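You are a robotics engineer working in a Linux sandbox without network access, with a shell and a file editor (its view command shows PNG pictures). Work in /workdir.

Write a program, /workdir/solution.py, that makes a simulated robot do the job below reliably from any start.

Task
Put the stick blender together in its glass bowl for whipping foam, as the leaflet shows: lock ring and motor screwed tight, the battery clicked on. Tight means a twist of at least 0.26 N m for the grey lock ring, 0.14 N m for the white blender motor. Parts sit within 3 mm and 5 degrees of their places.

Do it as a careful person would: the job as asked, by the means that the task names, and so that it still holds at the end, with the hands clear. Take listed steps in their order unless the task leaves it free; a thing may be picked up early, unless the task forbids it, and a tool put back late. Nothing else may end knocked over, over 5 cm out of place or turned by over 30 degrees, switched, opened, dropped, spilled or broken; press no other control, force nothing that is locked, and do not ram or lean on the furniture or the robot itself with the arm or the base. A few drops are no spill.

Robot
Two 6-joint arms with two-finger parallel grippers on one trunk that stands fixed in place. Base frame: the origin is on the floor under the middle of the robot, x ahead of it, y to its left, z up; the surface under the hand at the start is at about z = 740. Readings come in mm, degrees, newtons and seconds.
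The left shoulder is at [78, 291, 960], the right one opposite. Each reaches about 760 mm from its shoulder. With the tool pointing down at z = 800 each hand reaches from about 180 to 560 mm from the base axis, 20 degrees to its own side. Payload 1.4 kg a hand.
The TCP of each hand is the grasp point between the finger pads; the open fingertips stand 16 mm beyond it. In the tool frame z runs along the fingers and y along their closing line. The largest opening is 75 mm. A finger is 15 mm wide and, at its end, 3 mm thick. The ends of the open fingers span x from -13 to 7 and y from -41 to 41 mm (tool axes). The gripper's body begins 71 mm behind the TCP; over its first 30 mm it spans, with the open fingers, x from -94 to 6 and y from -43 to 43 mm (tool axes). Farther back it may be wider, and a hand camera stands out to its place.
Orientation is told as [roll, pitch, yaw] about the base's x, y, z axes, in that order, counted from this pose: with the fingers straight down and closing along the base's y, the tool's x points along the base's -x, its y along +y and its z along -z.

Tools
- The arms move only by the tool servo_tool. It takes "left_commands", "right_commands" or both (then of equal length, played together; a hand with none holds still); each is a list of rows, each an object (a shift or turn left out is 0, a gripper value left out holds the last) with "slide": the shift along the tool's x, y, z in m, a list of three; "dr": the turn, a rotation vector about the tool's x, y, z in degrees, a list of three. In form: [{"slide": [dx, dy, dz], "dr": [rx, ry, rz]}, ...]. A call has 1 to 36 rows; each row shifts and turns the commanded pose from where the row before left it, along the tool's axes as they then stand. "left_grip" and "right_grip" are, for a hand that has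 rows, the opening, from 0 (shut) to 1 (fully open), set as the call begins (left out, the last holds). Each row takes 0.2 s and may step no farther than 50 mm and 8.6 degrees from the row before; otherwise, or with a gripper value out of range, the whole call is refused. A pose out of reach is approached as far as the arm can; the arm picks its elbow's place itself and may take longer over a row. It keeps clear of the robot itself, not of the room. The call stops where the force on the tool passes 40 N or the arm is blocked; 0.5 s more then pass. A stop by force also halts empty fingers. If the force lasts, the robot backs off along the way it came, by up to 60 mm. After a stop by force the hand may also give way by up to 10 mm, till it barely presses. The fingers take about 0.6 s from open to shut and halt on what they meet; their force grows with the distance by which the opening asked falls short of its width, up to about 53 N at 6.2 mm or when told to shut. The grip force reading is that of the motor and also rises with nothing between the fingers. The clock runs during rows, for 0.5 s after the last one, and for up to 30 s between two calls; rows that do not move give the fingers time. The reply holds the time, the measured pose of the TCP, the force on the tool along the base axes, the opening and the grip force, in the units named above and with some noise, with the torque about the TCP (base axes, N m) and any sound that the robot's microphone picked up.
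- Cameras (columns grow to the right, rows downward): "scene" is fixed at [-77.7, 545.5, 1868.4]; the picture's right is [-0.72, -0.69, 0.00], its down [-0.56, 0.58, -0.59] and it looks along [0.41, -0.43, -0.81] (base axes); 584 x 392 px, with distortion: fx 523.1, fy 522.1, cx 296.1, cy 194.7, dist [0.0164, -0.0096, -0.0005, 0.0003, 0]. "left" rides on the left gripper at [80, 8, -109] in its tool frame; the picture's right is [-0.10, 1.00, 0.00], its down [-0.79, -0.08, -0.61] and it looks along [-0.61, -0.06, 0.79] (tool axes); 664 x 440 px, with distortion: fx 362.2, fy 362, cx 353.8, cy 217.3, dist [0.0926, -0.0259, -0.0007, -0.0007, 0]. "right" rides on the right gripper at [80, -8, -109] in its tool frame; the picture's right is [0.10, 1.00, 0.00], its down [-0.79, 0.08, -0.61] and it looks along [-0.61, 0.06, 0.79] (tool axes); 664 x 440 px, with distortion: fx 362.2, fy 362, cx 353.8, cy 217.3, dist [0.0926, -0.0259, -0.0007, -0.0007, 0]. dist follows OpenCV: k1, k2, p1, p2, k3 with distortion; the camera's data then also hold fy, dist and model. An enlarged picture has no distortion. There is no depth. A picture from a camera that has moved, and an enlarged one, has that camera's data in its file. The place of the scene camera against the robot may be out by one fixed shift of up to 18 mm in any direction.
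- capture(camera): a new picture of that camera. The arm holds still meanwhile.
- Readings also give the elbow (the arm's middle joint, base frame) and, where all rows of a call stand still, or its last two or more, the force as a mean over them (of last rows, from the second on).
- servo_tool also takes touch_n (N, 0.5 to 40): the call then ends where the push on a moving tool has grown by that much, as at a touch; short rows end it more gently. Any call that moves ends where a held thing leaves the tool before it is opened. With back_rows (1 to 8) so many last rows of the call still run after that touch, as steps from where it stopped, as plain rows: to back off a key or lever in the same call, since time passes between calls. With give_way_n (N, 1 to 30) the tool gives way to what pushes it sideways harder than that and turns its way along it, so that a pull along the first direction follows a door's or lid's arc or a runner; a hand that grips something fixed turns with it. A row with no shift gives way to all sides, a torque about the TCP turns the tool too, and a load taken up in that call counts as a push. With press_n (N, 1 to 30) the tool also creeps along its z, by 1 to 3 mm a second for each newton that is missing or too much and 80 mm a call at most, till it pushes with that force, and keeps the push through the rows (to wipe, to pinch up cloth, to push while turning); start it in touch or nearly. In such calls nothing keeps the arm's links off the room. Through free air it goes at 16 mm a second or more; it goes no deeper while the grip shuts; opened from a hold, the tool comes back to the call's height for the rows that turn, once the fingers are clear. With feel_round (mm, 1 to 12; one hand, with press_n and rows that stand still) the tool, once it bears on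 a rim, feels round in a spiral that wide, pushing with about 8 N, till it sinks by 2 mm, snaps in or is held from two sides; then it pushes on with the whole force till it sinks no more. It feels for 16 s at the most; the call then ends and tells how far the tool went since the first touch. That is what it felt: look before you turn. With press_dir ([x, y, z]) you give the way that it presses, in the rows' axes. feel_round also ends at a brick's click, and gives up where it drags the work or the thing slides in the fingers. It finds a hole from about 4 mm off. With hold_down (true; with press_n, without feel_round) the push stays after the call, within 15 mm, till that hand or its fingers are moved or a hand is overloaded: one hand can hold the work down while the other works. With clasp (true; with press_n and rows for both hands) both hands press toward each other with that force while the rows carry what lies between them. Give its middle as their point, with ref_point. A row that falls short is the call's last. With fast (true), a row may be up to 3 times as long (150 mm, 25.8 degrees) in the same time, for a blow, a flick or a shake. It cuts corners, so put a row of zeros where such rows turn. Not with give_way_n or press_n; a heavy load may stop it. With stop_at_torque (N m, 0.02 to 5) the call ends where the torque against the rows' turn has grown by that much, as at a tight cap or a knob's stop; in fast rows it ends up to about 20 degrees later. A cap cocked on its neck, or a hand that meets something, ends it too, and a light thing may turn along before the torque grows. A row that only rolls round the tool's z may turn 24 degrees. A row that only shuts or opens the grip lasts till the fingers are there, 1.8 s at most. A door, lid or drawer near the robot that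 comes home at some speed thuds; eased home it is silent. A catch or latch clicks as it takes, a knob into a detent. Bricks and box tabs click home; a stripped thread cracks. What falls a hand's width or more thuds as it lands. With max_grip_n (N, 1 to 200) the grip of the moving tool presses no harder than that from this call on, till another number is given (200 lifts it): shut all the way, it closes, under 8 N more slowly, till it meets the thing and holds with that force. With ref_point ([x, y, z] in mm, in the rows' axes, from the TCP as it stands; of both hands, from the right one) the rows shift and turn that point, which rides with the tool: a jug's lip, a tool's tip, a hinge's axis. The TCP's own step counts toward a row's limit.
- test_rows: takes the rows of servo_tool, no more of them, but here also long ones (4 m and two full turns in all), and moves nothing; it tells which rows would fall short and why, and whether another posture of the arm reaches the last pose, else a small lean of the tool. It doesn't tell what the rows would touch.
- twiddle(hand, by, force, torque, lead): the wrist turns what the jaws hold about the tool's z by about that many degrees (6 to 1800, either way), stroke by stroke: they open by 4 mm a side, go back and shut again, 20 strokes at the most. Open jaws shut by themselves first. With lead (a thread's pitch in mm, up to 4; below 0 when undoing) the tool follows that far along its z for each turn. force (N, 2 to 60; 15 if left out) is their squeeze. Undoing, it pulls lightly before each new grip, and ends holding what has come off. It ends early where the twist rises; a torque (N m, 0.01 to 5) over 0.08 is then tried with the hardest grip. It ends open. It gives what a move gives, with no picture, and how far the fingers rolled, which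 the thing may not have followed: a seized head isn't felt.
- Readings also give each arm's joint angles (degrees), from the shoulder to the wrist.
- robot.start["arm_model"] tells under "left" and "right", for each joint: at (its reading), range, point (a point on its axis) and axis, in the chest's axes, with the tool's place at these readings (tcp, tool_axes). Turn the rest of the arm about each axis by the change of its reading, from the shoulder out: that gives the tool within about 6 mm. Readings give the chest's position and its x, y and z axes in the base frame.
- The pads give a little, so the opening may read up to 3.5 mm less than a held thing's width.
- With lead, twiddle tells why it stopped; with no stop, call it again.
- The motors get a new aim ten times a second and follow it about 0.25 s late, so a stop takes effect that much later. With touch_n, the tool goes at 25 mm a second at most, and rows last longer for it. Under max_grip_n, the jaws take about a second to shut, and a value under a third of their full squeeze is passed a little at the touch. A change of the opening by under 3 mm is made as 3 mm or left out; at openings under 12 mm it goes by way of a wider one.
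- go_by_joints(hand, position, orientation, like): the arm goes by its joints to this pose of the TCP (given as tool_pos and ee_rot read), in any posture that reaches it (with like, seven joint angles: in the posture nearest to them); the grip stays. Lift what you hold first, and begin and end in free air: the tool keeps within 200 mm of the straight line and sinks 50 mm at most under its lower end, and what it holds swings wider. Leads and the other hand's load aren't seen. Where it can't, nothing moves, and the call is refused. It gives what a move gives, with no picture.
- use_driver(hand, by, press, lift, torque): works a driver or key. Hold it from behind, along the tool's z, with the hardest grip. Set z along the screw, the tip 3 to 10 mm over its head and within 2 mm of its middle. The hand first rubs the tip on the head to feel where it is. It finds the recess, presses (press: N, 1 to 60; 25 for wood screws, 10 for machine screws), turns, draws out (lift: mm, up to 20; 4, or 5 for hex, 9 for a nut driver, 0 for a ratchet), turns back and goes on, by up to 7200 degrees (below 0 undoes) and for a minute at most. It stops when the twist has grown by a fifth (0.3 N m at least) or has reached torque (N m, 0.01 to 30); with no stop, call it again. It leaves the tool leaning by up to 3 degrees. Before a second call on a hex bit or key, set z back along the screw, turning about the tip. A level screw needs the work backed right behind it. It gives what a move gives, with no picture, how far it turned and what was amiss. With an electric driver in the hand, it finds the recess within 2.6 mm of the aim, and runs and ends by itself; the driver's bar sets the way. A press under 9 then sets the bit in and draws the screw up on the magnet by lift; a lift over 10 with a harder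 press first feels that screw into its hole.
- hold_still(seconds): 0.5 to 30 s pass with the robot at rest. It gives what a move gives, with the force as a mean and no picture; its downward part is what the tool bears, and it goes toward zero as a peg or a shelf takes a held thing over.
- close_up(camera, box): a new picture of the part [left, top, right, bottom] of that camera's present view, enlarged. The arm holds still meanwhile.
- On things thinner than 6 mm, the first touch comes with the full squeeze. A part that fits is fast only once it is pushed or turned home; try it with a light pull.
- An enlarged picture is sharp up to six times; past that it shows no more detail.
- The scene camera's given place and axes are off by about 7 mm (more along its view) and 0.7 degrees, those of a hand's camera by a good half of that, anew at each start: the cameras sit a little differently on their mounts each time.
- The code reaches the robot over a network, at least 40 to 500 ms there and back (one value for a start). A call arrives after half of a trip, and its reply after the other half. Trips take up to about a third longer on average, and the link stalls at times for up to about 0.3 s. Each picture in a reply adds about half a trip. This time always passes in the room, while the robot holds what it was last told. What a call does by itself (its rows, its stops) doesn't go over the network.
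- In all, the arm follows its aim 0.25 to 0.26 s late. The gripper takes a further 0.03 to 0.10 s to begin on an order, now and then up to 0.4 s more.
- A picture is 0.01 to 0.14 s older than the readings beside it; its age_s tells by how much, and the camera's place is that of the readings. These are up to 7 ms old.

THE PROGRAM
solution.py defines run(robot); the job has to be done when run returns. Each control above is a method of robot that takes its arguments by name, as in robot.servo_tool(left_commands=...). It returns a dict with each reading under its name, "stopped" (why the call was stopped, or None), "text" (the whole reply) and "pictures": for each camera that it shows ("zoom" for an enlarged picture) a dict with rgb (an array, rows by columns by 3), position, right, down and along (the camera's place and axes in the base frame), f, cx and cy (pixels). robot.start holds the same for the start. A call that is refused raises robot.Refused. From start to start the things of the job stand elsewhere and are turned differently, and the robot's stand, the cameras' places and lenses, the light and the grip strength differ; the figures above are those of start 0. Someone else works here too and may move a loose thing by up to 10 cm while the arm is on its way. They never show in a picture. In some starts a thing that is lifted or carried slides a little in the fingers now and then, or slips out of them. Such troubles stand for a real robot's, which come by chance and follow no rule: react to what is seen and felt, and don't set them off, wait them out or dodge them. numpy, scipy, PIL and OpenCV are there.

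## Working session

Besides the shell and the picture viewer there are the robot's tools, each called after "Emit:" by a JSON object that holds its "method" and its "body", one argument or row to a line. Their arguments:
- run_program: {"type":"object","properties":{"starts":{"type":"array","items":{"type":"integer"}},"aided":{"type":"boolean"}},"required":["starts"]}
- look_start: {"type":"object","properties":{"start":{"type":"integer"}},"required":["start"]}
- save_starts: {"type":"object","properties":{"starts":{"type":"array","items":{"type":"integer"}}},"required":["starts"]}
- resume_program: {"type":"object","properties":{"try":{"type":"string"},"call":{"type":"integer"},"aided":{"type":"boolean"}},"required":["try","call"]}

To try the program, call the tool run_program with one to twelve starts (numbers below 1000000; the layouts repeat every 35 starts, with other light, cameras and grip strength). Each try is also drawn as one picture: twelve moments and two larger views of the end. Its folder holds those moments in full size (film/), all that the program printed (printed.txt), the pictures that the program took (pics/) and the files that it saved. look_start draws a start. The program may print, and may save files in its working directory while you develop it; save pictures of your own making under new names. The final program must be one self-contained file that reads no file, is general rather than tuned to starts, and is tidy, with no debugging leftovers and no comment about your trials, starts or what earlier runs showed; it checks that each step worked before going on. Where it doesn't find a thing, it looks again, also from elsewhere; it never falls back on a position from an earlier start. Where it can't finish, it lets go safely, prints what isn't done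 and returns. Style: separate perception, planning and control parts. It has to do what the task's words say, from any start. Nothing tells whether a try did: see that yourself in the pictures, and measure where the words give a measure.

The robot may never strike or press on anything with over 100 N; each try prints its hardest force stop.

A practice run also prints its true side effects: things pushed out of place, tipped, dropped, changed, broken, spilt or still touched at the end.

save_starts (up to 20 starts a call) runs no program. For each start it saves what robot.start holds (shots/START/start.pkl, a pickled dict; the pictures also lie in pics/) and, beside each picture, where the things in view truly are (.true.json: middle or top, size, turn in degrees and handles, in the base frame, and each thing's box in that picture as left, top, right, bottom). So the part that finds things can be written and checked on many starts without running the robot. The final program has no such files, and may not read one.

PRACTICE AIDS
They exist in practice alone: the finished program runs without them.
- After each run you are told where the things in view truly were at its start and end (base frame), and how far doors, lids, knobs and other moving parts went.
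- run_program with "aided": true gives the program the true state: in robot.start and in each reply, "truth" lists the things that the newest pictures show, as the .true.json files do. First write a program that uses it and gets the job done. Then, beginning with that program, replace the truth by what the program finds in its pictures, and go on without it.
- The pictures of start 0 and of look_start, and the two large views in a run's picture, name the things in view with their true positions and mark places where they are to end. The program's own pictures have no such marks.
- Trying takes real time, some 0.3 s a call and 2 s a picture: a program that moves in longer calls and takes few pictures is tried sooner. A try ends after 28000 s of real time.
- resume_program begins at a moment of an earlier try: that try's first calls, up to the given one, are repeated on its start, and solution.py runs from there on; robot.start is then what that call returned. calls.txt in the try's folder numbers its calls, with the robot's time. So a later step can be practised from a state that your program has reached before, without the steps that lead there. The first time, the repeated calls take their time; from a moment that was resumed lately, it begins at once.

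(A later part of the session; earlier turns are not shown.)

```bash
cd /workdir && cat src/10_geometry.py src/20_models.py
```

```text
"""Assembles the foam whipper of the leaflet with two arms and their hand cameras.

The file has five parts: geometry, models of the robot and the things, perception, planning and
control. Lengths are in mm, angles in degrees, forces in N and torques in N m.
"""
import contextlib
import copy
import itertools
from collections import Counter
from dataclasses import dataclass, replace

import cv2
import numpy as np
from scipy.spatial import ConvexHull
from scipy.spatial.distance import cdist
from scipy.spatial.transform import Rotation

# ======================================================================================
# Geometry
# ======================================================================================

RAD = np.pi / 180
UP = np.array([0.0, 0.0, 1.0])
LEVEL = np.array([1.0, 1.0, 0.0])


def norm(v):
    return np.sqrt(np.sum(np.square(v), axis=-1))


def unit(v):
    return v / np.maximum(norm(v), 1e-12)[..., None]


def rot(vector):
    """The rotation matrix of a rotation vector."""
    return cv2.Rodrigues(np.asarray(vector, float) * RAD)[0]


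def rotvec(matrix):
    return Rotation.from_matrix(matrix).as_rotvec(degrees=True)


def angle_between(a, b):
    return np.arccos(np.clip(unit(a) @ unit(b), -1, 1)) / RAD


def swing(a, b):
    """The shortest rotation that takes direction a to direction b."""
    return rot(unit(np.cross(a, b) + [1e-9, 0, 0]) * angle_between(a, b))


def heading(v):
    return np.arctan2(v[1], v[0]) / RAD


def lever(offset):
    """Matrix that restates a twist (shift, turn) about a point that lies offset away."""
    x, y, z = offset * RAD
    matrix = np.eye(6)
    matrix[:3, 3:] = [[0, z, -y], [-z, 0, x], [y, -x, 0]]
    return matrix


def reframe(rotation):
    """Matrix that turns a twist's axes."""
    return np.kron(np.eye(2), rotation)


def spread(mm, degrees):
    """Covariance of a twist; each argument is one deviation or one per axis."""
    return np.diag(np.concatenate([np.ones(3) * mm, np.ones(3) * degrees]) ** 2)


class Pose:
    """A rigid placement: origin p and axes R (as columns)."""

    def __init__(self, p=(0, 0, 0), R=None):
        self.p = np.array(p, float)
        self.R = np.eye(3) if R is None else R

    def __matmul__(self, other):
        if isinstance(other, Pose):
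            return Pose(self.p + self.R @ other.p, self.R @ other.R)
        return np.asarray(other) @ self.R.T + self.p

    @property
    def axis(self):
        return self.R[:, 2]

    def along(self, height):
        """The point that far along the z axis."""
        return self.p + self.axis * height

    def inv(self):
        return Pose(-self.p @ self.R, self.R.T)

    def shifted(self, shift):
        return Pose(self.p + shift, self.R)

    def turned(self, rotation, pivot):
        return Pose(pivot + rotation @ (self.p - pivot), rotation @ self.R)

    def nudged(self, twist):
        return Pose(self.p + twist[:3], rot(twist[3:]) @ self.R)

    def twist_to(self, other):
        return np.concatenate([other.p - self.p, rotvec(other.R @ self.R.T)])

    def line_to(self, other, step, turn):
        """Poses on the straight way to another one, no more than step and turn apart."""
        twist = self.twist_to(other)
        count = int(max(norm(twist[:3]) / step, norm(twist[3:]) / turn)) + 1
        return [self.nudged(twist * (i + 1) / count) for i in range(count)]


class Convex:
    """The convex hull of some corners, as something that blocks the view."""

    def __init__(self, corners):
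        self.planes = np.unique(ConvexHull(corners).equations.round(4), axis=0)

    def hides(self, points, eye, margin):
        normals, offsets = self.planes[:, :3], self.planes[:, 3] - margin
        outside = points @ normals.T + offsets
        rate = (eye - points) @ normals.T + 1e-9
        crossing = -outside / rate
        enter = np.where(rate < 0, crossing, 0).max(axis=1)
        leave = np.where(rate > 0, crossing, 1).min(axis=1)
        return np.maximum(enter, 0) < np.minimum(leave, 1)


# ======================================================================================
# Models: the robot
# ======================================================================================

SIDES = {"left": 1, "right": -1}
OTHER = {"left": "right", "right": "left"}
SHOULDER = {side: np.array([60.0, 300.0 * sign, 960.0]) for side, sign in SIDES.items()}
POINTING_DOWN = np.diag([-1.0, 1.0, -1.0])
POINTING_AHEAD = np.array([[0.0, 0.0, 1.0], [0.0, 1.0, 0.0], [-1.0, 0.0, 0.0]])
JOINT_AXES = np.eye(3)[[2, 1, 1, 1, 2, 0]]
JOINT_ZERO = np.array([0, 0, 90, 0, 0, 0])
JOINT_RANGE = np.array([[-148, 148], [-88, 118], [22, 175], [-88, 88], [-88, 88], [-118, 118]])
LINKS = np.array([[20, 0, 0], [0, 0, 264], [245, 0, 60], [74, 0, 0], [0, 0, 0], [166.3, 0, -44]])
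HOME_JOINTS = np.array([0.0, 15.0, 90.0, 75.0, 0.0, 0.0])
FULL_OPENING = 75.0
BEAM_FRONT, BEAM_TOP = 152.0, 870.0
BASE_SPHERES = np.array([[*(SHOULDER[side] - UP * depth), 57] for side in SIDES for depth in (0, 35, 70)])

# A finger in the tool frame, y counted outward from its pad: corners of three cross-sections,
# and the edges that its own camera sees against the background.
FINGER_SECTIONS = np.array([
    [[6, 0, 16], [6, 2.8, 16], [-5.5, 0, 16], [-5.5, 2.8, 16]],
    [[6, 0.3, -12], [6, 7.6, -12], [-30, 0.7, -12], [-30, 7.6, -12]],
    [[6.5, 3, -52], [6.5, 24, -52], [-70, 3, -52], [-70, 24, -52]]])
FINGER_EDGES = np.array([
    [[5.88, 3.13, 14], [6.08, 7.56, -11.6]], [[6.08, 7.56, -11.6], [6.29, 21.78, -46]],
    [[-7.09, -0.21, 14], [-33.32, 0.88, -16]], [[-5, 0.05, 16], [3, 0.05, 16]],
    [[5.83, 1, 15.78], [6.07, 2.2, 15.91]]])


def on_finger(points, sign, opening):
    """Finger points in the tool frame, for the finger on that side of the opening."""
    return (points + [0, opening / 2, 0]) * [1, sign, 1]


def box_corners(*ranges):
    return np.array(list(itertools.product(*ranges)), float)


FINGER_HULLS = [Convex(FINGER_SECTIONS[:2].reshape(-1, 3)),
                Convex(FINGER_SECTIONS[1:].reshape(-1, 3)),
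                Convex(box_corners((-97, 7), (0, 25), (-63, -48)))]
PALM_HULLS = [Convex(box_corners((-94, 7), (-44, 44), (-100, -58))),
              Convex(box_corners((-76, -12), (-32, 32), (-200, -100)))]
BEAM = Convex(box_corners((-150, BEAM_FRONT), (-420, 420), (740, BEAM_TOP)))


def hand_hides(points, eye, opening, margin):
    """Which points the gripper hides from an eye, all in the tool frame."""
    hidden = np.any([hull.hides(points, eye, margin) for hull in PALM_HULLS], axis=0)
    for sign, hull in itertools.product((1, -1), FINGER_HULLS):
        mirror, pad = [1, sign, 1], [0, opening / 2, 0]
        hidden |= hull.hides(points * mirror - pad, eye * mirror - pad, margin)
    return hidden


# Spheres (x, y, z, radius) in the tool frame that stand for the hand in tests of clearance.
FINGER_POINTS = np.array([
    (x, y, z) for z, back, thick, count in (
        (16, -6, 2.8, 3), (10, -11, 3.8, 3), (3, -17, 5, 4), (-4, -23, 6.3, 4), (-12, -30, 7.6, 5),
        (-22, -40, 12, 5), (-33, -52, 16, 5), (-44, -68, 21, 6), (-56, -97, 24, 7))
    for x in np.linspace(6, back, count) for y in (0, thick)])
HAND_SPHERES = np.array([(x, y, -72, 12) for x in np.linspace(-84, -3, 5) for y in (-42, -21, 0, 21, 42)]
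                        + [(-44, 0, z, 40) for z in (-105, -135, -165, -195)]
                        + [(80, 0, -112, 24), (50, 0, -120, 18), (20, 0, -125, 18)])


def hand_spheres(tool, opening):
    fingers = np.vstack([on_finger(FINGER_POINTS, sign, opening) for sign in (1, -1)])
    spheres = np.vstack([np.pad(fingers, ((0, 0), (0, 1))), HAND_SPHERES])
    return np.column_stack([tool @ spheres[:, :3], spheres[:, 3]])


def link_spheres(side, joints):
    """Spheres along the arm, and over the wrist's motor, which stands out along its axis."""
    _, points, axes = forward(side, joints)
    corners = [*points[1:5], points[4] + 68 * axes[4]]
    centres = np.vstack([np.linspace(a, b, int(norm(b - a) / 35) + 2)
                         for a, b in zip(corners, corners[1:])])
    return np.column_stack([centres, np.full(len(centres), 42.0)])


def forward(side, joints):
    """The tool's pose, and a point on each joint's axis with that axis."""
    point, rotation, points, axes = SHOULDER[side], np.eye(3), [], []
    for axis, link, angle in zip(JOINT_AXES, LINKS, joints - JOINT_ZERO):
        points.append(point)
        axes.append(rotation @ axis)
        rotation = rotation @ rot(axis * angle)
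        point = point + rotation @ link
    return Pose(point, rotation @ POINTING_AHEAD), np.array(points), np.array(axes)


def inverse(side, tool):
    """Joint angles for a tool pose; beyond reach the elbow comes out as stretched."""
    wrist = tool @ [-44, 0, -166.3] - SHOULDER[side]
    yaw = heading(wrist)
    m = rot(-UP * yaw) @ tool.R @ POINTING_AHEAD.T
    pitch = np.arctan2(-m[2, 0], m[0, 0])
    bend, roll = np.arcsin(np.clip(m[1, 0], -1, 1)), np.arctan2(-m[1, 2], m[1, 1])
    out = norm(wrist[:2]) - LINKS[0, 0] - LINKS[3, 0] * np.cos(pitch)
    up = wrist[2] + LINKS[3, 0] * np.sin(pitch)
    upper, fore = norm(LINKS[1:3])
    knee = np.arccos(np.clip((out**2 + up**2 - upper**2 - fore**2) / (2 * upper * fore), -1, 1))
    shoulder = np.arctan2(out, up) - np.arctan2(fore * np.sin(knee), upper + fore * np.cos(knee))
    elbow = knee + np.arctan2(LINKS[2, 2], LINKS[2, 0])
    nod = pitch - shoulder - elbow + np.pi / 2
    return np.array([yaw * RAD, shoulder, elbow, nod, bend, roll]) / RAD


def joint_margin(joints):
    """Degrees left to the nearest end of a joint's useful range."""
    return min((joints - JOINT_RANGE[:, 0]).min(), (JOINT_RANGE[:, 1] - joints).min())


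def jacobian(side, joints):
    """The tool's twist per degree of each joint (as columns)."""
    tool, points, axes = forward(side, joints)
    return np.hstack([np.cross(axes, tool.p - points) * RAD, axes]).T


HOME_MOTION = jacobian("left", HOME_JOINTS)
HOME_PLACE = {side: forward(side, HOME_JOINTS)[0].p for side in SIDES}


def error_basis(side, joints):
    """Twists by which the true tool departs from its reading, one column per cause.

    The causes are offsets of the joints, sag of the two wrist joints, a constant twist and a
    tilt of the arm's base.
    """
    tool, points, axes = forward(side, joints)
    motion = jacobian(side, joints)
    offsets = motion.copy()
    offsets[:3] -= HOME_MOTION[:3]
    palm = points[4] + 75 * tool.axis
    moments = [0.0074 * (palm - points[3]) + 0.0081 * (points[4] - points[3]),
               0.0074 * (palm - points[4])]
    sag = motion[:, 3:5] * np.sum(np.cross(moments, -UP) * axes[3:5], axis=1)
    tilt = lever(tool.p - HOME_PLACE[side])[:, 3:5]
    return np.hstack([offsets, sag, np.eye(6), tilt])


ERROR_MEAN = np.array([0, 0, 0, 0, 0, 0, 0.35, 0.35, 0, 0, 0, 0, 0, 0, 0, -0.7])
ERROR_DEVIATION = np.array([0.7, 0.9, 0.9, 2.8, 1.2, 1.5, 0.25, 0.25, 2.5, 2.5, 2.5,
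                            0.3, 0.5, 0.3, 0.4, 0.6])


def facing_out(side, point, tilt, roll=0.0):
    """A tool pose at a point, tilted from straight down away from the arm's shoulder."""
    outward = rot(UP * heading(point - SHOULDER[side])) @ rot([0, -tilt, 0])
    return Pose(point, outward @ POINTING_DOWN @ rot(UP * roll))


# ======================================================================================
# Models: the things
# ======================================================================================

TABLE_TOP = 740.0
CLUTTER_TOP = 850.0
BOARD_TO_WALL = 680.0
BOARD_HALF = np.array([145.0, 300.0])
BOARD_THICKNESS = 8.0


class Wire:
    """A shape that shows straight edges."""

    blur = 0.1
    colour = None
    radius = 25.0
    middle = np.zeros(3)

    def __init__(self, segments):
        self.segments = segments

    def visible_segments(self, eye):
        return self.segments

    def outline(self, eye, step):
        """Points on the edges that an eye sees, and the edges' directions there."""
        points, tangents = [], []
        for start, end in self.visible_segments(eye):
            count = max(3, int(norm(end - start) / step))
            points.append(np.linspace(start, end, count + 2)[1:-1])
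            tangents.append(np.tile(unit(end - start), (count, 1)))
        return np.vstack(points), np.vstack(tangents)


class Board(Wire):
    """The parts board, with its origin in the middle of its top."""

    blur = 0.5
    radius = 200.0

    def __init__(self):
        corners = np.array([[-1, -1, 0], [1, -1, 0], [1, 1, 0], [-1, 1, 0]]) * [*BOARD_HALF, 0]
        super().__init__(np.stack([corners, np.roll(corners, -1, axis=0)], axis=1))

    def visible_segments(self, eye):
        for start, end in self.segments:
            side_seen = (eye - start) @ np.cross(end - start, UP) > 0
            drop = UP * (BOARD_THICKNESS - 1 if side_seen else 0.7)
            yield start - drop, end - drop


class Lathe:
    """A solid of revolution about z, with its origin in the middle of its underside.

    profile: corners (radius, height), counter-clockwise round the material
    colour: the colour class that it shows, None for glass
    weight: in N
    lying: tilt of its axis when it lies on its side
    clear: whether edges show through it
    blur: how far its true edges may lie from the profile's
    """

    def __init__(self, profile, colour, weight, lying=None, clear=False, blur=0.12):
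        self.profile = np.array(profile, float)
        self.colour, self.weight, self.lying = colour, weight, lying
        self.clear, self.blur = clear, blur
        self.radius, self.height = self.profile.max(axis=0)
        self.middle = UP * self.height / 2
        self.sides = np.diff(self.profile, axis=0)
        self.normals = unit(self.sides[:, ::-1] * [1, -1])
        self.skin, self.flesh = self._layer(160, 0.2), self._layer(160, -2.0)

    def _layer(self, count, offset):
        """Points spread evenly that far outside the surface."""
        radii = self.profile[:-1, 0] + self.sides[:, 0] / 2
        area = np.concatenate([[0], np.cumsum(radii * norm(self.sides))])
        place = np.interp((np.arange(count) + 0.5) / count * area[-1], area, np.arange(len(area)))
        side = place.astype(int)
        r, z = (self.profile[side] + self.sides[side] * (place - side)[:, None]
                + offset * self.normals[side]).T
        turn = np.arange(count) * 137.5 * RAD
        return np.column_stack([r * np.cos(turn), r * np.sin(turn), z])

    def distance(self, points):
        """Distance of points from the surface, negative inside."""
        flat = np.column_stack([norm(points[:, :2]), points[:, 2]])[:, None] - self.profile[:-1]
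        share = np.sum(flat * self.sides, axis=2) / np.sum(self.sides**2, axis=1)
        gap = norm(flat - np.clip(share, 0, 1)[..., None] * self.sides).min(axis=1)
        level = flat[..., 1] / (self.sides[:, 1] + 1e-9)
        crossings = (level >= 0) & (level < 1) & (level * self.sides[:, 0] > flat[..., 0])
        return np.where(crossings.sum(axis=1) % 2, -gap, gap)

    def top(self, radii):
        """The height of its upper surface at some distances from the axis."""
        share = (radii[:, None] - self.profile[:-1, 0]) / (self.sides[:, 0] + 1e-9)
        heights = self.profile[:-1, 1] + share * self.sides[:, 1]
        return np.where((share >= 0) & (share <= 1), heights, -np.inf).max(axis=1)

    def resting(self, tilt, yaw):
        """Its pose when it rests over the origin with its axis tilted toward that heading."""
        rotation = rot(UP * yaw) @ rot([0, tilt, 0])
        corners = self.profile - [0, self.height / 2]
        height = (corners @ [np.sin(tilt * RAD), -np.cos(tilt * RAD)]).max()
        return Pose(UP * height - rotation @ self.middle, rotation)

    def hides(self, points, eye):
        """Which points it hides from an eye: each sight line is cut with each cone of it."""
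        if self.clear:
            return np.zeros(len(points), bool)
        sight = eye - points
        rise = np.where(abs(self.sides[:, 1]) < 0.01, 0.01, self.sides[:, 1])
        above = points[:, 2:] - self.profile[:-1, 1]
        radius = self.profile[:-1, 0] + self.sides[:, 0] / rise * above
        growth = self.sides[:, 0] / rise * sight[:, 2:]
        a = np.sum(sight[:, :2] ** 2, axis=1)[:, None] - growth**2
        b = np.sum(sight[:, :2] * points[:, :2], axis=1)[:, None] - radius * growth
        c = np.sum(points[:, :2] ** 2, axis=1)[:, None] - radius**2
        square = b * b - a * c
        t = (np.multiply.outer([-1, 1], np.sqrt(np.maximum(square, 0))) - b) / (a + 1e-12)
        share = (above + t * sight[:, 2:]) / rise
        return ((square > 0) & (t > 0) & (t < 1) & (share >= 0) & (share <= 1)).any(axis=(0, 2))

    def _rims(self, out, up, step):
        """Rows (turn, radius, height, normal, 0) on the corners that show as edges."""
        for (r, z), before, after in zip(self.profile[1:], self.normals, self.normals[1:]):
            turn = np.linspace(0, 2 * np.pi, max(12, int(2 * np.pi * r / step)), endpoint=False)
            first, second = (n[0] * (out * np.cos(turn) - r) + n[1] * (up - z) > 0
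                             for n in (before, after))
            turn = turn[first | second if before @ after < 0.87 else first ^ second]
            yield np.column_stack([turn, np.tile([r, z, *unit(before + after), 0], (len(turn), 1))])

    def _flanks(self, out, up, step):
        """Rows (turn, radius, height, normal, 1) where the sight lines graze the outside."""
        for corner, side, normal in zip(self.profile, self.sides, self.normals):
            if normal[0] < 1e-3:
                continue
            cosine = (corner[0] - normal[1] * (up - corner[1]) / normal[0]) / out
            count = round(norm(side) / step * out / np.hypot(out, up - corner[1]))
            if abs(cosine) < 1 and count:
                places = corner + np.outer((np.arange(count) + 0.5) / count, side)
                for sign in (1, -1):
                    yield np.column_stack([np.full(count, sign * np.arccos(cosine)), places,
                                           np.tile([*normal, 1], (count, 1))])

    def outline(self, eye, step):
        """Points on the edges that an eye sees, and the edges' directions there."""
        view = norm(eye[:2]) + 1e-6, eye[2], step
        turn, r, z, n_r, n_z, flank = np.vstack([*self._rims(*view), *self._flanks(*view)]).T[..., None]
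        turn = turn + heading(eye) * RAD
        outward = np.hstack([np.cos(turn), np.sin(turn), 0 * turn])
        points = r * outward + z * UP
        tangents = np.where(flank > 0, n_r * UP - n_z * outward, outward[:, [1, 0, 2]] * [-1, 1, 0])
        seen = ~self.hides(points + 0.15 * (n_r * outward + n_z * UP), eye)
        return points[seen], tangents[seen]


SHAPES = {
    "stand": Lathe([(0, 0), (62.8, 0), (62.8, 15.6), (46, 15.6), (46, 8.3), (0, 8.3)], "dark", 4.5),
    "bowl": Lathe([(0, 0), (42, 0), (42, 6), (58.4, 16.7), (71, 32.5), (79, 53), (83.4, 72.4),
                   (80.5, 72.4), (76, 53), (68, 34), (56, 19), (38, 7), (30, 5), (0, 5)],
                  None, 3.5, blur=0.5),
    "foot": Lathe([(0, 20), (27, 6), (27, 0), (29, 0), (29, 10), (27.5, 17), (23.6, 23.7),
                   (18.5, 29.2), (12.5, 33), (12.3, 38), (17, 62), (17, 118.5), (14, 118.5),
                   (14, 131.5), (8.4, 131.5), (8.4, 120), (0, 120)], "light", 1.0, 96.5),
    "lid": Lathe([(22, 7), (22, 6.5), (76, 6.5), (76, 0), (78.5, 0), (78.5, 6.5), (86.8, 6.5),
                  (86.8, 9.5), (24.9, 9.5), (24.9, 27.5), (22, 27.5), (22, 7)],
                 "light", 1.0, clear=True, blur=0.2),
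    "bush": Lathe([(17.4, 1), (17.4, 0), (21.3, 0), (21.3, 14), (24.5, 14), (24.5, 18),
                   (17.4, 18), (17.4, 1)], "teal", 0.1),
    "ring": Lathe([(17.7, 17.5), (17.7, 16.5), (25.6, 16.5), (25.6, 0), (29.6, 0), (29.6, 18.3),
                   (28.4, 19.8), (17.7, 19.8), (17.7, 17.5)], "plain", 0.2),
    "coupling": Lathe([(0, 0), (7, 0), (8, 1), (8, 23), (7, 24), (0, 24)], "dark", 0.1, 90),
    "motor": Lathe([(0, 12), (14.5, 12), (14.5, 0), (21, 0), (24.3, 14), (24, 55), (23.2, 85),
                    (23.5, 100), (15, 100), (15, 107.5), (0, 107.5)], "light", 2.0, 91),
    "battery": Lathe([(0, 8), (15.5, 8), (15.5, 0), (23.5, 0), (23.5, 40.3), (12, 41.9),
                      (0, 42.1)], "teal", 1.0, 90),
}


@dataclass(frozen=True)
class Gate:
    """A narrow place on a part's way down.

    guide: the part that it passes there
    height: how high over its seat it is then
    play: how far off the middle it may be
    """
    guide: str
    height: float
    play: float


@dataclass(frozen=True)
class Thread:
    """A screw thread.

    proud: how high over its seat the part rests before it is turned
    turn: how far it turns from there
    twist: the torque that counts as tight
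    push: the push under which the parts below resist well over that torque without turning along
    """
    proud: float
    turn: float
    twist: float
    push: float


@dataclass(frozen=True)
class Joint:
    """How a part goes on its base.

    height: the height of its seat on the base
    witness: the part beside which it is best seen there
    stop: the height over the seat down to which the hand takes it
    snaps: whether it has to be pressed home from there
    """
    base: str
    height: float
    witness: str
    gates: tuple
    stop: float = 0.0
    thread: Thread = None
    snaps: bool = False


JOINTS = {
    "bowl": Joint("stand", 8.0, "stand", (Gate("stand", 7.5, 1.2),)),
    "foot": Joint("bowl", 5.0, "bowl", (Gate("bowl", 67, 20), Gate("bowl", 1, 0.7))),
    "lid": Joint("bowl", 66.0, "foot", (Gate("foot", 64, 3.0), Gate("bowl", 6.5, 1.0))),
    "bush": Joint("lid", 13.8, "lid", (Gate("foot", 56.5, 2.0), Gate("foot", 43.5, 0.6),
                                       Gate("lid", 14, 0.8)), stop=7.0),
    "ring": Joint("lid", 16.0, "foot", (Gate("foot", 54.5, 8.0), Gate("foot", 38, 2.0),
                                        Gate("foot", 25, 0.7), Gate("foot", 16, 0.8)),
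                  stop=8.0, thread=Thread(8.0, 740, 0.26, 17)),
    "coupling": Joint("foot", 120.0, "foot", (Gate("foot", 11.5, 0.6),), stop=4.5),
    "motor": Joint("foot", 118.5, "ring", (Gate("foot", 25.5, 4.0), Gate("foot", 13, 0.6)),
                   stop=5.0, thread=Thread(5.0, 370, 0.14, 28)),
    "battery": Joint("motor", 100.0, "motor", (Gate("motor", 7.5, 0.6),), stop=5.0, snaps=True),
}
```

```bash
cd /workdir && cat src/30_vision.py
```

```text
# ======================================================================================
# Perception: pictures and the fit of a shape's edges to them
# ======================================================================================

class Picture:
    """An undistorted picture with its camera. pose is the best guess of where that stood."""

    DIRECTIONS = 8

    def __init__(self, data):
        left, _, right = np.linalg.svd(np.array([data[k] for k in ("right", "down", "along")]).T)
        self.pose = self.read_pose = Pose(data["position"], left @ right)
        self.focal = np.array([data["f"], data.get("fy", data["f"])])
        self.centre = np.array([data["cx"], data["cy"]])
        rgb = np.ascontiguousarray(data["rgb"], np.uint8)
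        self.size = np.array(rgb.shape[1::-1])
        inside = np.ones(rgb.shape[:2], np.uint8)
        if data.get("dist") is not None:
            lens = np.diag([*self.focal, 1.0])
            lens[:2, 2] = self.centre
            maps = cv2.initUndistortRectifyMap(lens, np.array(data["dist"], float), None, lens,
                                               rgb.shape[1::-1], cv2.CV_32FC1)
            inside = cv2.remap(inside, *maps, cv2.INTER_NEAREST)
            rgb = cv2.remap(rgb, *maps, cv2.INTER_CUBIC, borderMode=cv2.BORDER_REPLICATE)
        self.inside = cv2.erode(inside, np.ones((7, 7)), borderValue=0)
        self.tone = cv2.GaussianBlur(np.log(rgb.astype(np.float32) + 30), (0, 0), 0.8)
        self.burnt = cv2.erode(np.uint8(self.tone.min(axis=2) > np.log(279)), np.ones((5, 5)))
        self.slopes = [cv2.Scharr(self.tone, -1, *order) / 32 for order in ((1, 0), (0, 1))]
        self.grain = max(0.008, 2.5 * float(np.median(norm(self.slopes[0][::3, ::3]))))
        self.hands = []

    def project(self, points):
        local = (points - self.pose.p) @ self.pose.R
        return local[..., :2] / np.maximum(local[..., 2:], 1) * self.focal + self.centre

    def rays(self, pixels):
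        flat = (pixels - self.centre) / self.focal
        return unit(np.concatenate([flat, np.ones_like(flat[..., :1])], axis=-1)) @ self.pose.R.T

    def mm_per_pixel(self, point):
        return max((point - self.pose.p) @ self.pose.axis, 50) / self.focal[0]

    @staticmethod
    def sample(image, pixels):
        grid = pixels.astype(np.float32).reshape(len(pixels), -1, 2)
        values = cv2.remap(image, grid, None, cv2.INTER_LINEAR)
        return values.reshape(pixels.shape[:-1] + image.shape[2:])

    def behind_robot(self, points, margin):
        hidden = BEAM.hides(points, self.pose.p, margin)
        for tool, opening in self.hands:
            local = tool.inv()
            hidden |= hand_hides(local @ points, local @ self.pose.p, opening, margin)
        return hidden

    def shows(self, points, blockers=()):
        """Which points lie in the picture, behind neither a hand nor one of the blockers."""
        seen = (self.sample(self.inside, self.project(points)) > 0) & ~self.behind_robot(points, 1.0)
        for shape, pose in blockers:
            local = pose.inv()
            seen &= ~shape.hides(local @ points, local @ self.pose.p)
        return seen

    def unblocked(self):
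        """Mask of the pixels that show the room and not the robot."""
        columns, rows = np.meshgrid(*(np.arange(1.5, n, 4) for n in self.size))
        far = self.pose.p + 1000 * self.rays(np.column_stack([columns.ravel(), rows.ravel()]))
        free = ~self.behind_robot(far, 2.0).reshape(rows.shape)
        return self.inside * cv2.resize(free.astype(np.uint8), tuple(self.size))

    def hues(self):
        """How much greener, and how much bluer, each pixel is than the room's grey."""
        hues = self.tone @ np.float32([[-1, -1], [2, 0], [-1, 1]])
        some = hues[::4, ::4].reshape(-1, 2)
        grey = np.median(some[some[:, 0] < np.percentile(some[:, 0], 10) + 0.1], axis=0)
        return np.moveaxis(hues - grey, 2, 0)

    def colours(self):
        """A mask for each colour class; brightness is judged against the green board's."""
        green, blue = self.hues()
        plain, brightness = (green < 0.13) & (blue < 0.3), self.tone[..., 1]
        teal = ~plain & (blue > 0.22)
        board = ~plain & ~teal
        level = np.median(brightness[board] if board.mean() > 0.02 else brightness - 0.2)
        return {"teal": teal, "plain": plain, "light": plain & (brightness > level - 0.15),
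                "dark": ~teal & (brightness < level - np.where(plain, 0.05, 0.45))}

    def edge_strength(self, slope_x, slope_y, normal):
        """The slope across an edge with that normal, and how surely it is such an edge (0 to 1)."""
        across = np.sum((slope_x * normal[..., :1] + slope_y * normal[..., 1:]) ** 2, axis=-1)
        along = np.sum(slope_x**2 + slope_y**2, axis=-1) - across
        return np.sqrt(across), across / (across + 5 * along + self.grain**2)

    def edge_maps(self):
        """For each direction of the normal, how surely a sharp edge lies within two pixels."""
        sharp = [slope - cv2.GaussianBlur(slope, (0, 0), 2.0) for slope in self.slopes]
        maps = []
        for angle in np.arange(self.DIRECTIONS) * np.pi / self.DIRECTIONS:
            normal = np.array([np.cos(angle), np.sin(angle)], np.float32)
            slope, sure = self.edge_strength(*sharp, normal)
            ridge = slope >= 0.8 * cv2.dilate(slope, np.ones((5, 5)))
            maps.append(cv2.GaussianBlur(cv2.dilate(sure * ridge, np.ones((5, 5))), (0, 0), 1.0))
        return np.array(maps)

    def normals(self, points, tangents):
        """Pixels of edge points, the edges' normals there, and pixels moved along them per mm."""
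        pixels = self.project(points)
        normals = unit(self.project(points + 0.1 * tangents) - pixels)[:, ::-1] * [-1, 1]
        local = (points - self.pose.p) @ self.pose.R
        scaled = normals * self.focal
        inward = -np.sum(scaled * local[:, :2], axis=1) / local[:, 2]
        return pixels, normals, np.column_stack([scaled, inward]) / local[:, 2:] @ self.pose.R.T

    def edges_near(self, pixels, normals, reach, count=5):
        """Offsets along each normal of the clearest edges within reach, and their strengths."""
        reach = max(int(reach), count)
        steps = np.arange(-reach - 3, reach + 4)
        lines = pixels[:, None] + steps[:, None] * normals[:, None]
        sideways = normals[:, None, ::-1] * [1, -1]
        slopes = [sum(self.sample(image, lines + shift * sideways) for shift in (-2, 0, 2)) / 3
                  for image in self.slopes]
        slope, sure = self.edge_strength(*slopes, normals[:, None].astype(np.float32))
        before, here, after = slope[:, 2:-4], slope[:, 3:-3], slope[:, 4:-2]
        peak = (here >= before) & (here > after) & (self.sample(self.inside, lines)[:, 3:-3] > 0)
        crisp = 1 - np.minimum(slope[:, :-6], slope[:, 6:]) / (here + 1e-9)
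        strength = peak * sure[:, 3:-3] * np.clip(2.5 * crisp, 0, 1)
        fine = 0.5 * peak * (before - after) / np.minimum(before - 2 * here + after, -1e-9)
        offsets = steps[3:-3] + fine
        best = np.argsort(strength * (abs(offsets) / reach - 4), axis=1)[:, :count]
        return np.take_along_axis(offsets, best, 1), np.take_along_axis(strength, best, 1)

    def green_ends(self, pixels, normals, reach, count=3):
        """Like edges_near, for the places where the board's green gives way to grey."""
        steps = np.arange(-int(reach) - 4, int(reach) + 5)
        lines = pixels[:, None] + steps[:, None] * normals[:, None]
        green, blue = (self.sample(cv2.GaussianBlur(hue, (0, 0), 0.8), lines) for hue in self.hues())
        free = self.sample(self.unblocked(), lines) * (self.rays(lines)[..., 2] < -0.4)
        before, here, after = (green[:, i:i - 8] - green[:, i + 2:i - 6] for i in (2, 3, 4))
        peak = (here >= before) & (here > after) & (blue[:, :-8] < 0.22) & (green[:, 8:] < 0.1)
        drop = green[:, :-8] - green[:, 8:]
        strength = peak * free[:, :-8] * free[:, 8:] * np.clip(drop / 0.08 - 1, 0, 1)
        fine = 0.5 * peak * (before - after) / np.minimum(before - 2 * here + after, -1e-9)
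        best = np.argsort(-strength - steps[4:-4] / reach / 10, axis=1)[:, :count]
        return np.take_along_axis(steps[4:-4] + fine, best, 1), np.take_along_axis(strength, best, 1)


@dataclass
class Fit:
    """A shape's pose as measured, with its covariance.

    score: the share of the outline in view that was found
    seen: the share of the outline that is in view
    """
    pose: Pose
    twist: np.ndarray
    covariance: np.ndarray
    score: float
    seen: float


class EdgeFitter:
    """Finds the pose of a shape near a guess by drawing its outline onto the pictures' edges.

    Many starting poses from the guess's covariance are refined side by side, and the one that
    explains most of the outline wins. Where a pale shape's outline lies in a burnt-out part of a
    picture, its absence is forgiven by the share called pardon.
    """

    POINTS = 260
    STARTS = 96

    def __init__(self, pictures, shape, blockers=(), finder=Picture.edges_near, pardon=0.0):
        self.pictures, self.shape, self.blockers, self.finder = pictures, shape, blockers, finder
        self.pardon = pardon * (shape.colour in ("light", None))
        self.random = np.random.default_rng(0)

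    def fit(self, guess, covariance, scales=(1.0, 0.4, 0.12)):
        stiffness = np.linalg.inv(covariance)
        root = np.linalg.cholesky(covariance)
        twist = np.zeros(6)
        for scale in scales:
            found = self._gather(guess.nudged(twist), root * scale)
            if found is None:
                return None
            motion, offsets, strength, burnt, seen = found
            starts = self.random.normal(size=(self.STARTS, 6)) @ root.T * scale
            starts *= np.linspace(0, 1, self.STARTS)[:, None] ** 0.5 * 1.4
            width = max(1.5, 0.4 * scale * np.median(norm(motion @ root)))
            steps, weights, targets = self._refine(found, starts, twist, stiffness, width)
            doubt = np.einsum("ki,ij,kj->k", twist + steps, stiffness, twist + steps)
            best = np.argmax(weights.mean(axis=1) - 0.004 * doubt)
            base, twist = twist, twist + steps[best]
        weighted = motion.T * weights[best]
        noise = np.linalg.inv(weighted @ motion + 1e-3 * stiffness)
        measured = noise @ (weighted @ (targets[best] + motion @ base))
        pose = guess.nudged(twist)
        score = weights[best].mean() / (1 - self.pardon * burnt.mean())
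        return Fit(pose, measured, noise + self._model_error(pose), score, seen)

    def _model_error(self, pose):
        """What the shape's own imprecision adds: a wrong size looks like a wrong distance."""
        middle = pose @ self.shape.middle
        relative = self.shape.blur / self.shape.radius
        sight = (middle - self.pictures[0].pose.p) * relative
        error = spread(self.shape.blur, relative / RAD)
        error[:3, :3] += np.outer(sight, sight)
        arm = lever(pose.p - middle)
        return arm @ error @ arm.T

    def _gather(self, pose, root):
        """For outline points in view: pixels moved per twist, and the edges near them."""
        rows, total, shown = [], 0, 0
        for picture in self.pictures:
            step = 3 * picture.mm_per_pixel(pose @ self.shape.middle)
            points, tangents = self.shape.outline(pose.inv() @ picture.pose.p, step)
            points, tangents = pose @ points, tangents @ pose.R.T
            index = np.flatnonzero(picture.shows(points, self.blockers))
            total, shown = total + len(points), shown + len(index)
            if len(index) < 12:
                continue
            count = min(len(index), max(60, self.POINTS // len(self.pictures)))
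            index = index[np.linspace(0, len(index) - 1, count).astype(int)]
            pixels, normals, push = picture.normals(points[index], tangents[index])
            motion = np.hstack([push, np.cross(points[index] - pose.p, push) * RAD])
            reach = min(250, 3 + 2.5 * np.percentile(norm(motion @ root), 90))
            offsets, strength = self.finder(picture, pixels, normals, reach)
            slack = np.hypot(1.0, 1.5 * self.shape.blur * norm(push))[:, None]
            burnt = picture.sample(picture.burnt, pixels[:, None])
            rows.append((motion / slack, offsets / slack, strength, burnt))
        return (*(np.vstack(column) for column in zip(*rows)), shown / total) if rows else None

    @staticmethod
    def _refine(found, steps, twist, stiffness, width):
        """Robust least squares from every start at once, with a narrowing tolerance."""
        motion, offsets, strength = found[:3]
        products = (motion[:, :, None] * motion[:, None, :]).reshape(-1, 36)
        rows = np.arange(len(motion))
        for tolerance in [*np.geomspace(width, 1.2, 6), 1.2, 1.2]:
            miss = (offsets - (steps @ motion.T)[..., None]) / tolerance
            fits = strength / (1 + 0.5 * miss * miss) ** 2
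            choice = fits.argmax(axis=2)
            weights = np.take_along_axis(fits, choice[..., None], 2)[..., 0]
            targets = offsets[rows, choice]
            pull = 2 * tolerance**2 * stiffness
            steps = np.linalg.solve((weights @ products).reshape(-1, 6, 6) + pull,
                                    ((weights * targets) @ motion - pull @ twist)[..., None])[..., 0]
        return steps, weights, targets


class TableSearch:
    """Looks for a shape at every place on the table, in several overview pictures at once."""

    CELL, STEP, POINTS = 100, 5, 40

    def __init__(self, pictures, support):
        self.pictures, self.support = pictures, support
        self.layers = [(p.edge_maps(), p.colours(), p.unblocked()) for p in pictures]

    def candidates(self, shape, rests, area, count):
        """The best poses, well apart, within area (two opposite corners).

        rests lists the poses in which the shape may rest over a point of its support.
        """
        ticks = np.arange(-self.CELL / 2, self.CELL / 2, self.STEP)
        grid = np.array(list(itertools.product(ticks, ticks, [0.0])))
        found = []
        for cell in itertools.product(*(np.arange(high, low + 1, -self.CELL) - self.CELL / 2
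                                        for low, high in zip(*area))):
            places = grid + [*np.maximum(cell, area[0] + self.CELL / 2), 0]
            places[:, 2] = self.support(places)
            views, middle = self._best_views(places), places.mean(axis=0)
            for rest in rests if views else []:
                scores = self.scores(shape, rest.shifted(middle), places - middle, views)
                for _ in range(2):
                    best = scores.argmax()
                    found.append((scores[best], rest.shifted(places[best])))
                    scores[norm(places - places[best]) < 20] = 0
        chosen = []
        for _, pose in sorted(found, key=lambda item: -item[0]):
            if len(chosen) < count and all(norm(pose.p - other.p) > 14
                                           or angle_between(pose.axis, other.axis) > 25
                                           for other in chosen):
                chosen.append(pose)
        return chosen

    def _best_views(self, places, count=4):
        merit = []
        for picture, (_, _, free) in zip(self.pictures, self.layers):
            shown, burnt = (picture.sample(mask, picture.project(places)).mean()
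                            for mask in (free, picture.burnt))
            merit.append(shown * (1 - 0.7 * burnt) / norm(places[0] - picture.pose.p))
        return [i for i in np.argsort(merit)[::-1][:count] if merit[i] > 0]

    def _pixel_index(self, picture, points, shifts):
        """Flat pixel index of each point (columns) under each shift (rows)."""
        local = ((points - picture.pose.p) @ picture.pose.R).T.astype(np.float32)
        moved = (shifts @ picture.pose.R).T.astype(np.float32)
        x, y, z = local[:, None, :] + moved[:, :, None]
        z = np.maximum(z, 1)
        column, row = (np.clip(v / z * float(f) + float(c + 0.5), 0, int(n) - 1).astype(np.int32)
                       for v, f, c, n in zip((x, y), picture.focal, picture.centre, picture.size))
        return row * int(picture.size[0]) + column

    def scores(self, shape, pose, shifts, views):
        """How well edges and colour agree with the shape at a pose, for each of many shifts."""
        agreed, counted = 0.0, self.POINTS / 2
        for view in views:
            picture, (edges, _, free) = self.pictures[view], self.layers[view]
            points, tangents = shape.outline(pose.inv() @ picture.pose.p, shape.radius / 4)
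            pick = np.linspace(0, len(points) - 1, self.POINTS).astype(int)
            points, tangents = pose @ points[pick], tangents[pick] @ pose.R.T
            normals = picture.normals(points, tangents)[1]
            direction = np.rint(heading(normals.T) / 180 * len(edges)).astype(int) % len(edges)
            index = self._pixel_index(picture, points, shifts)
            seen = free.take(index)
            agreed = agreed + np.sum(edges.take(index + direction * free.size) * seen, axis=1)
            counted = counted + seen.sum(axis=1)
        return agreed / counted * self.colour_match(shape, pose, shifts, views)

    def colour_match(self, shape, pose, shifts, views):
        if shape.colour is None:
            return np.ones(len(shifts))
        agreed, counted = 0.0, 1.0
        for view in views:
            picture, (_, colours, free) = self.pictures[view], self.layers[view]
            facing = ~shape.hides(shape.skin[::4], pose.inv() @ picture.pose.p)
            index = self._pixel_index(picture, pose @ shape.flesh[::4][facing], shifts)
            seen = free.take(index)
            agreed = agreed + np.sum(colours[shape.colour].take(index) * seen, axis=1)
            counted = counted + seen.sum(axis=1)
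        return np.minimum(0.1 + 1.2 * agreed / counted, 1)

    def verify(self, shape, pose, lean, blockers):
        """Fits a candidate closely, letting it lean that far; the score includes its colour."""
        middle = pose @ shape.middle
        views = self._best_views(np.vstack([middle, pose @ shape.skin[::8]]))
        arm = lever(pose.p - middle)
        fitter = EdgeFitter([self.pictures[i] for i in views], shape, blockers, pardon=0.5)
        fit = fitter.fit(pose, arm @ spread([4, 4, 2.5], lean) @ arm.T, (1.0, 0.3))
        if fit:
            fit.score *= self.colour_match(shape, fit.pose, np.zeros((1, 3)), views)[0]
            fit.score *= min(1.0, fit.seen * len(views))
        return fit
```

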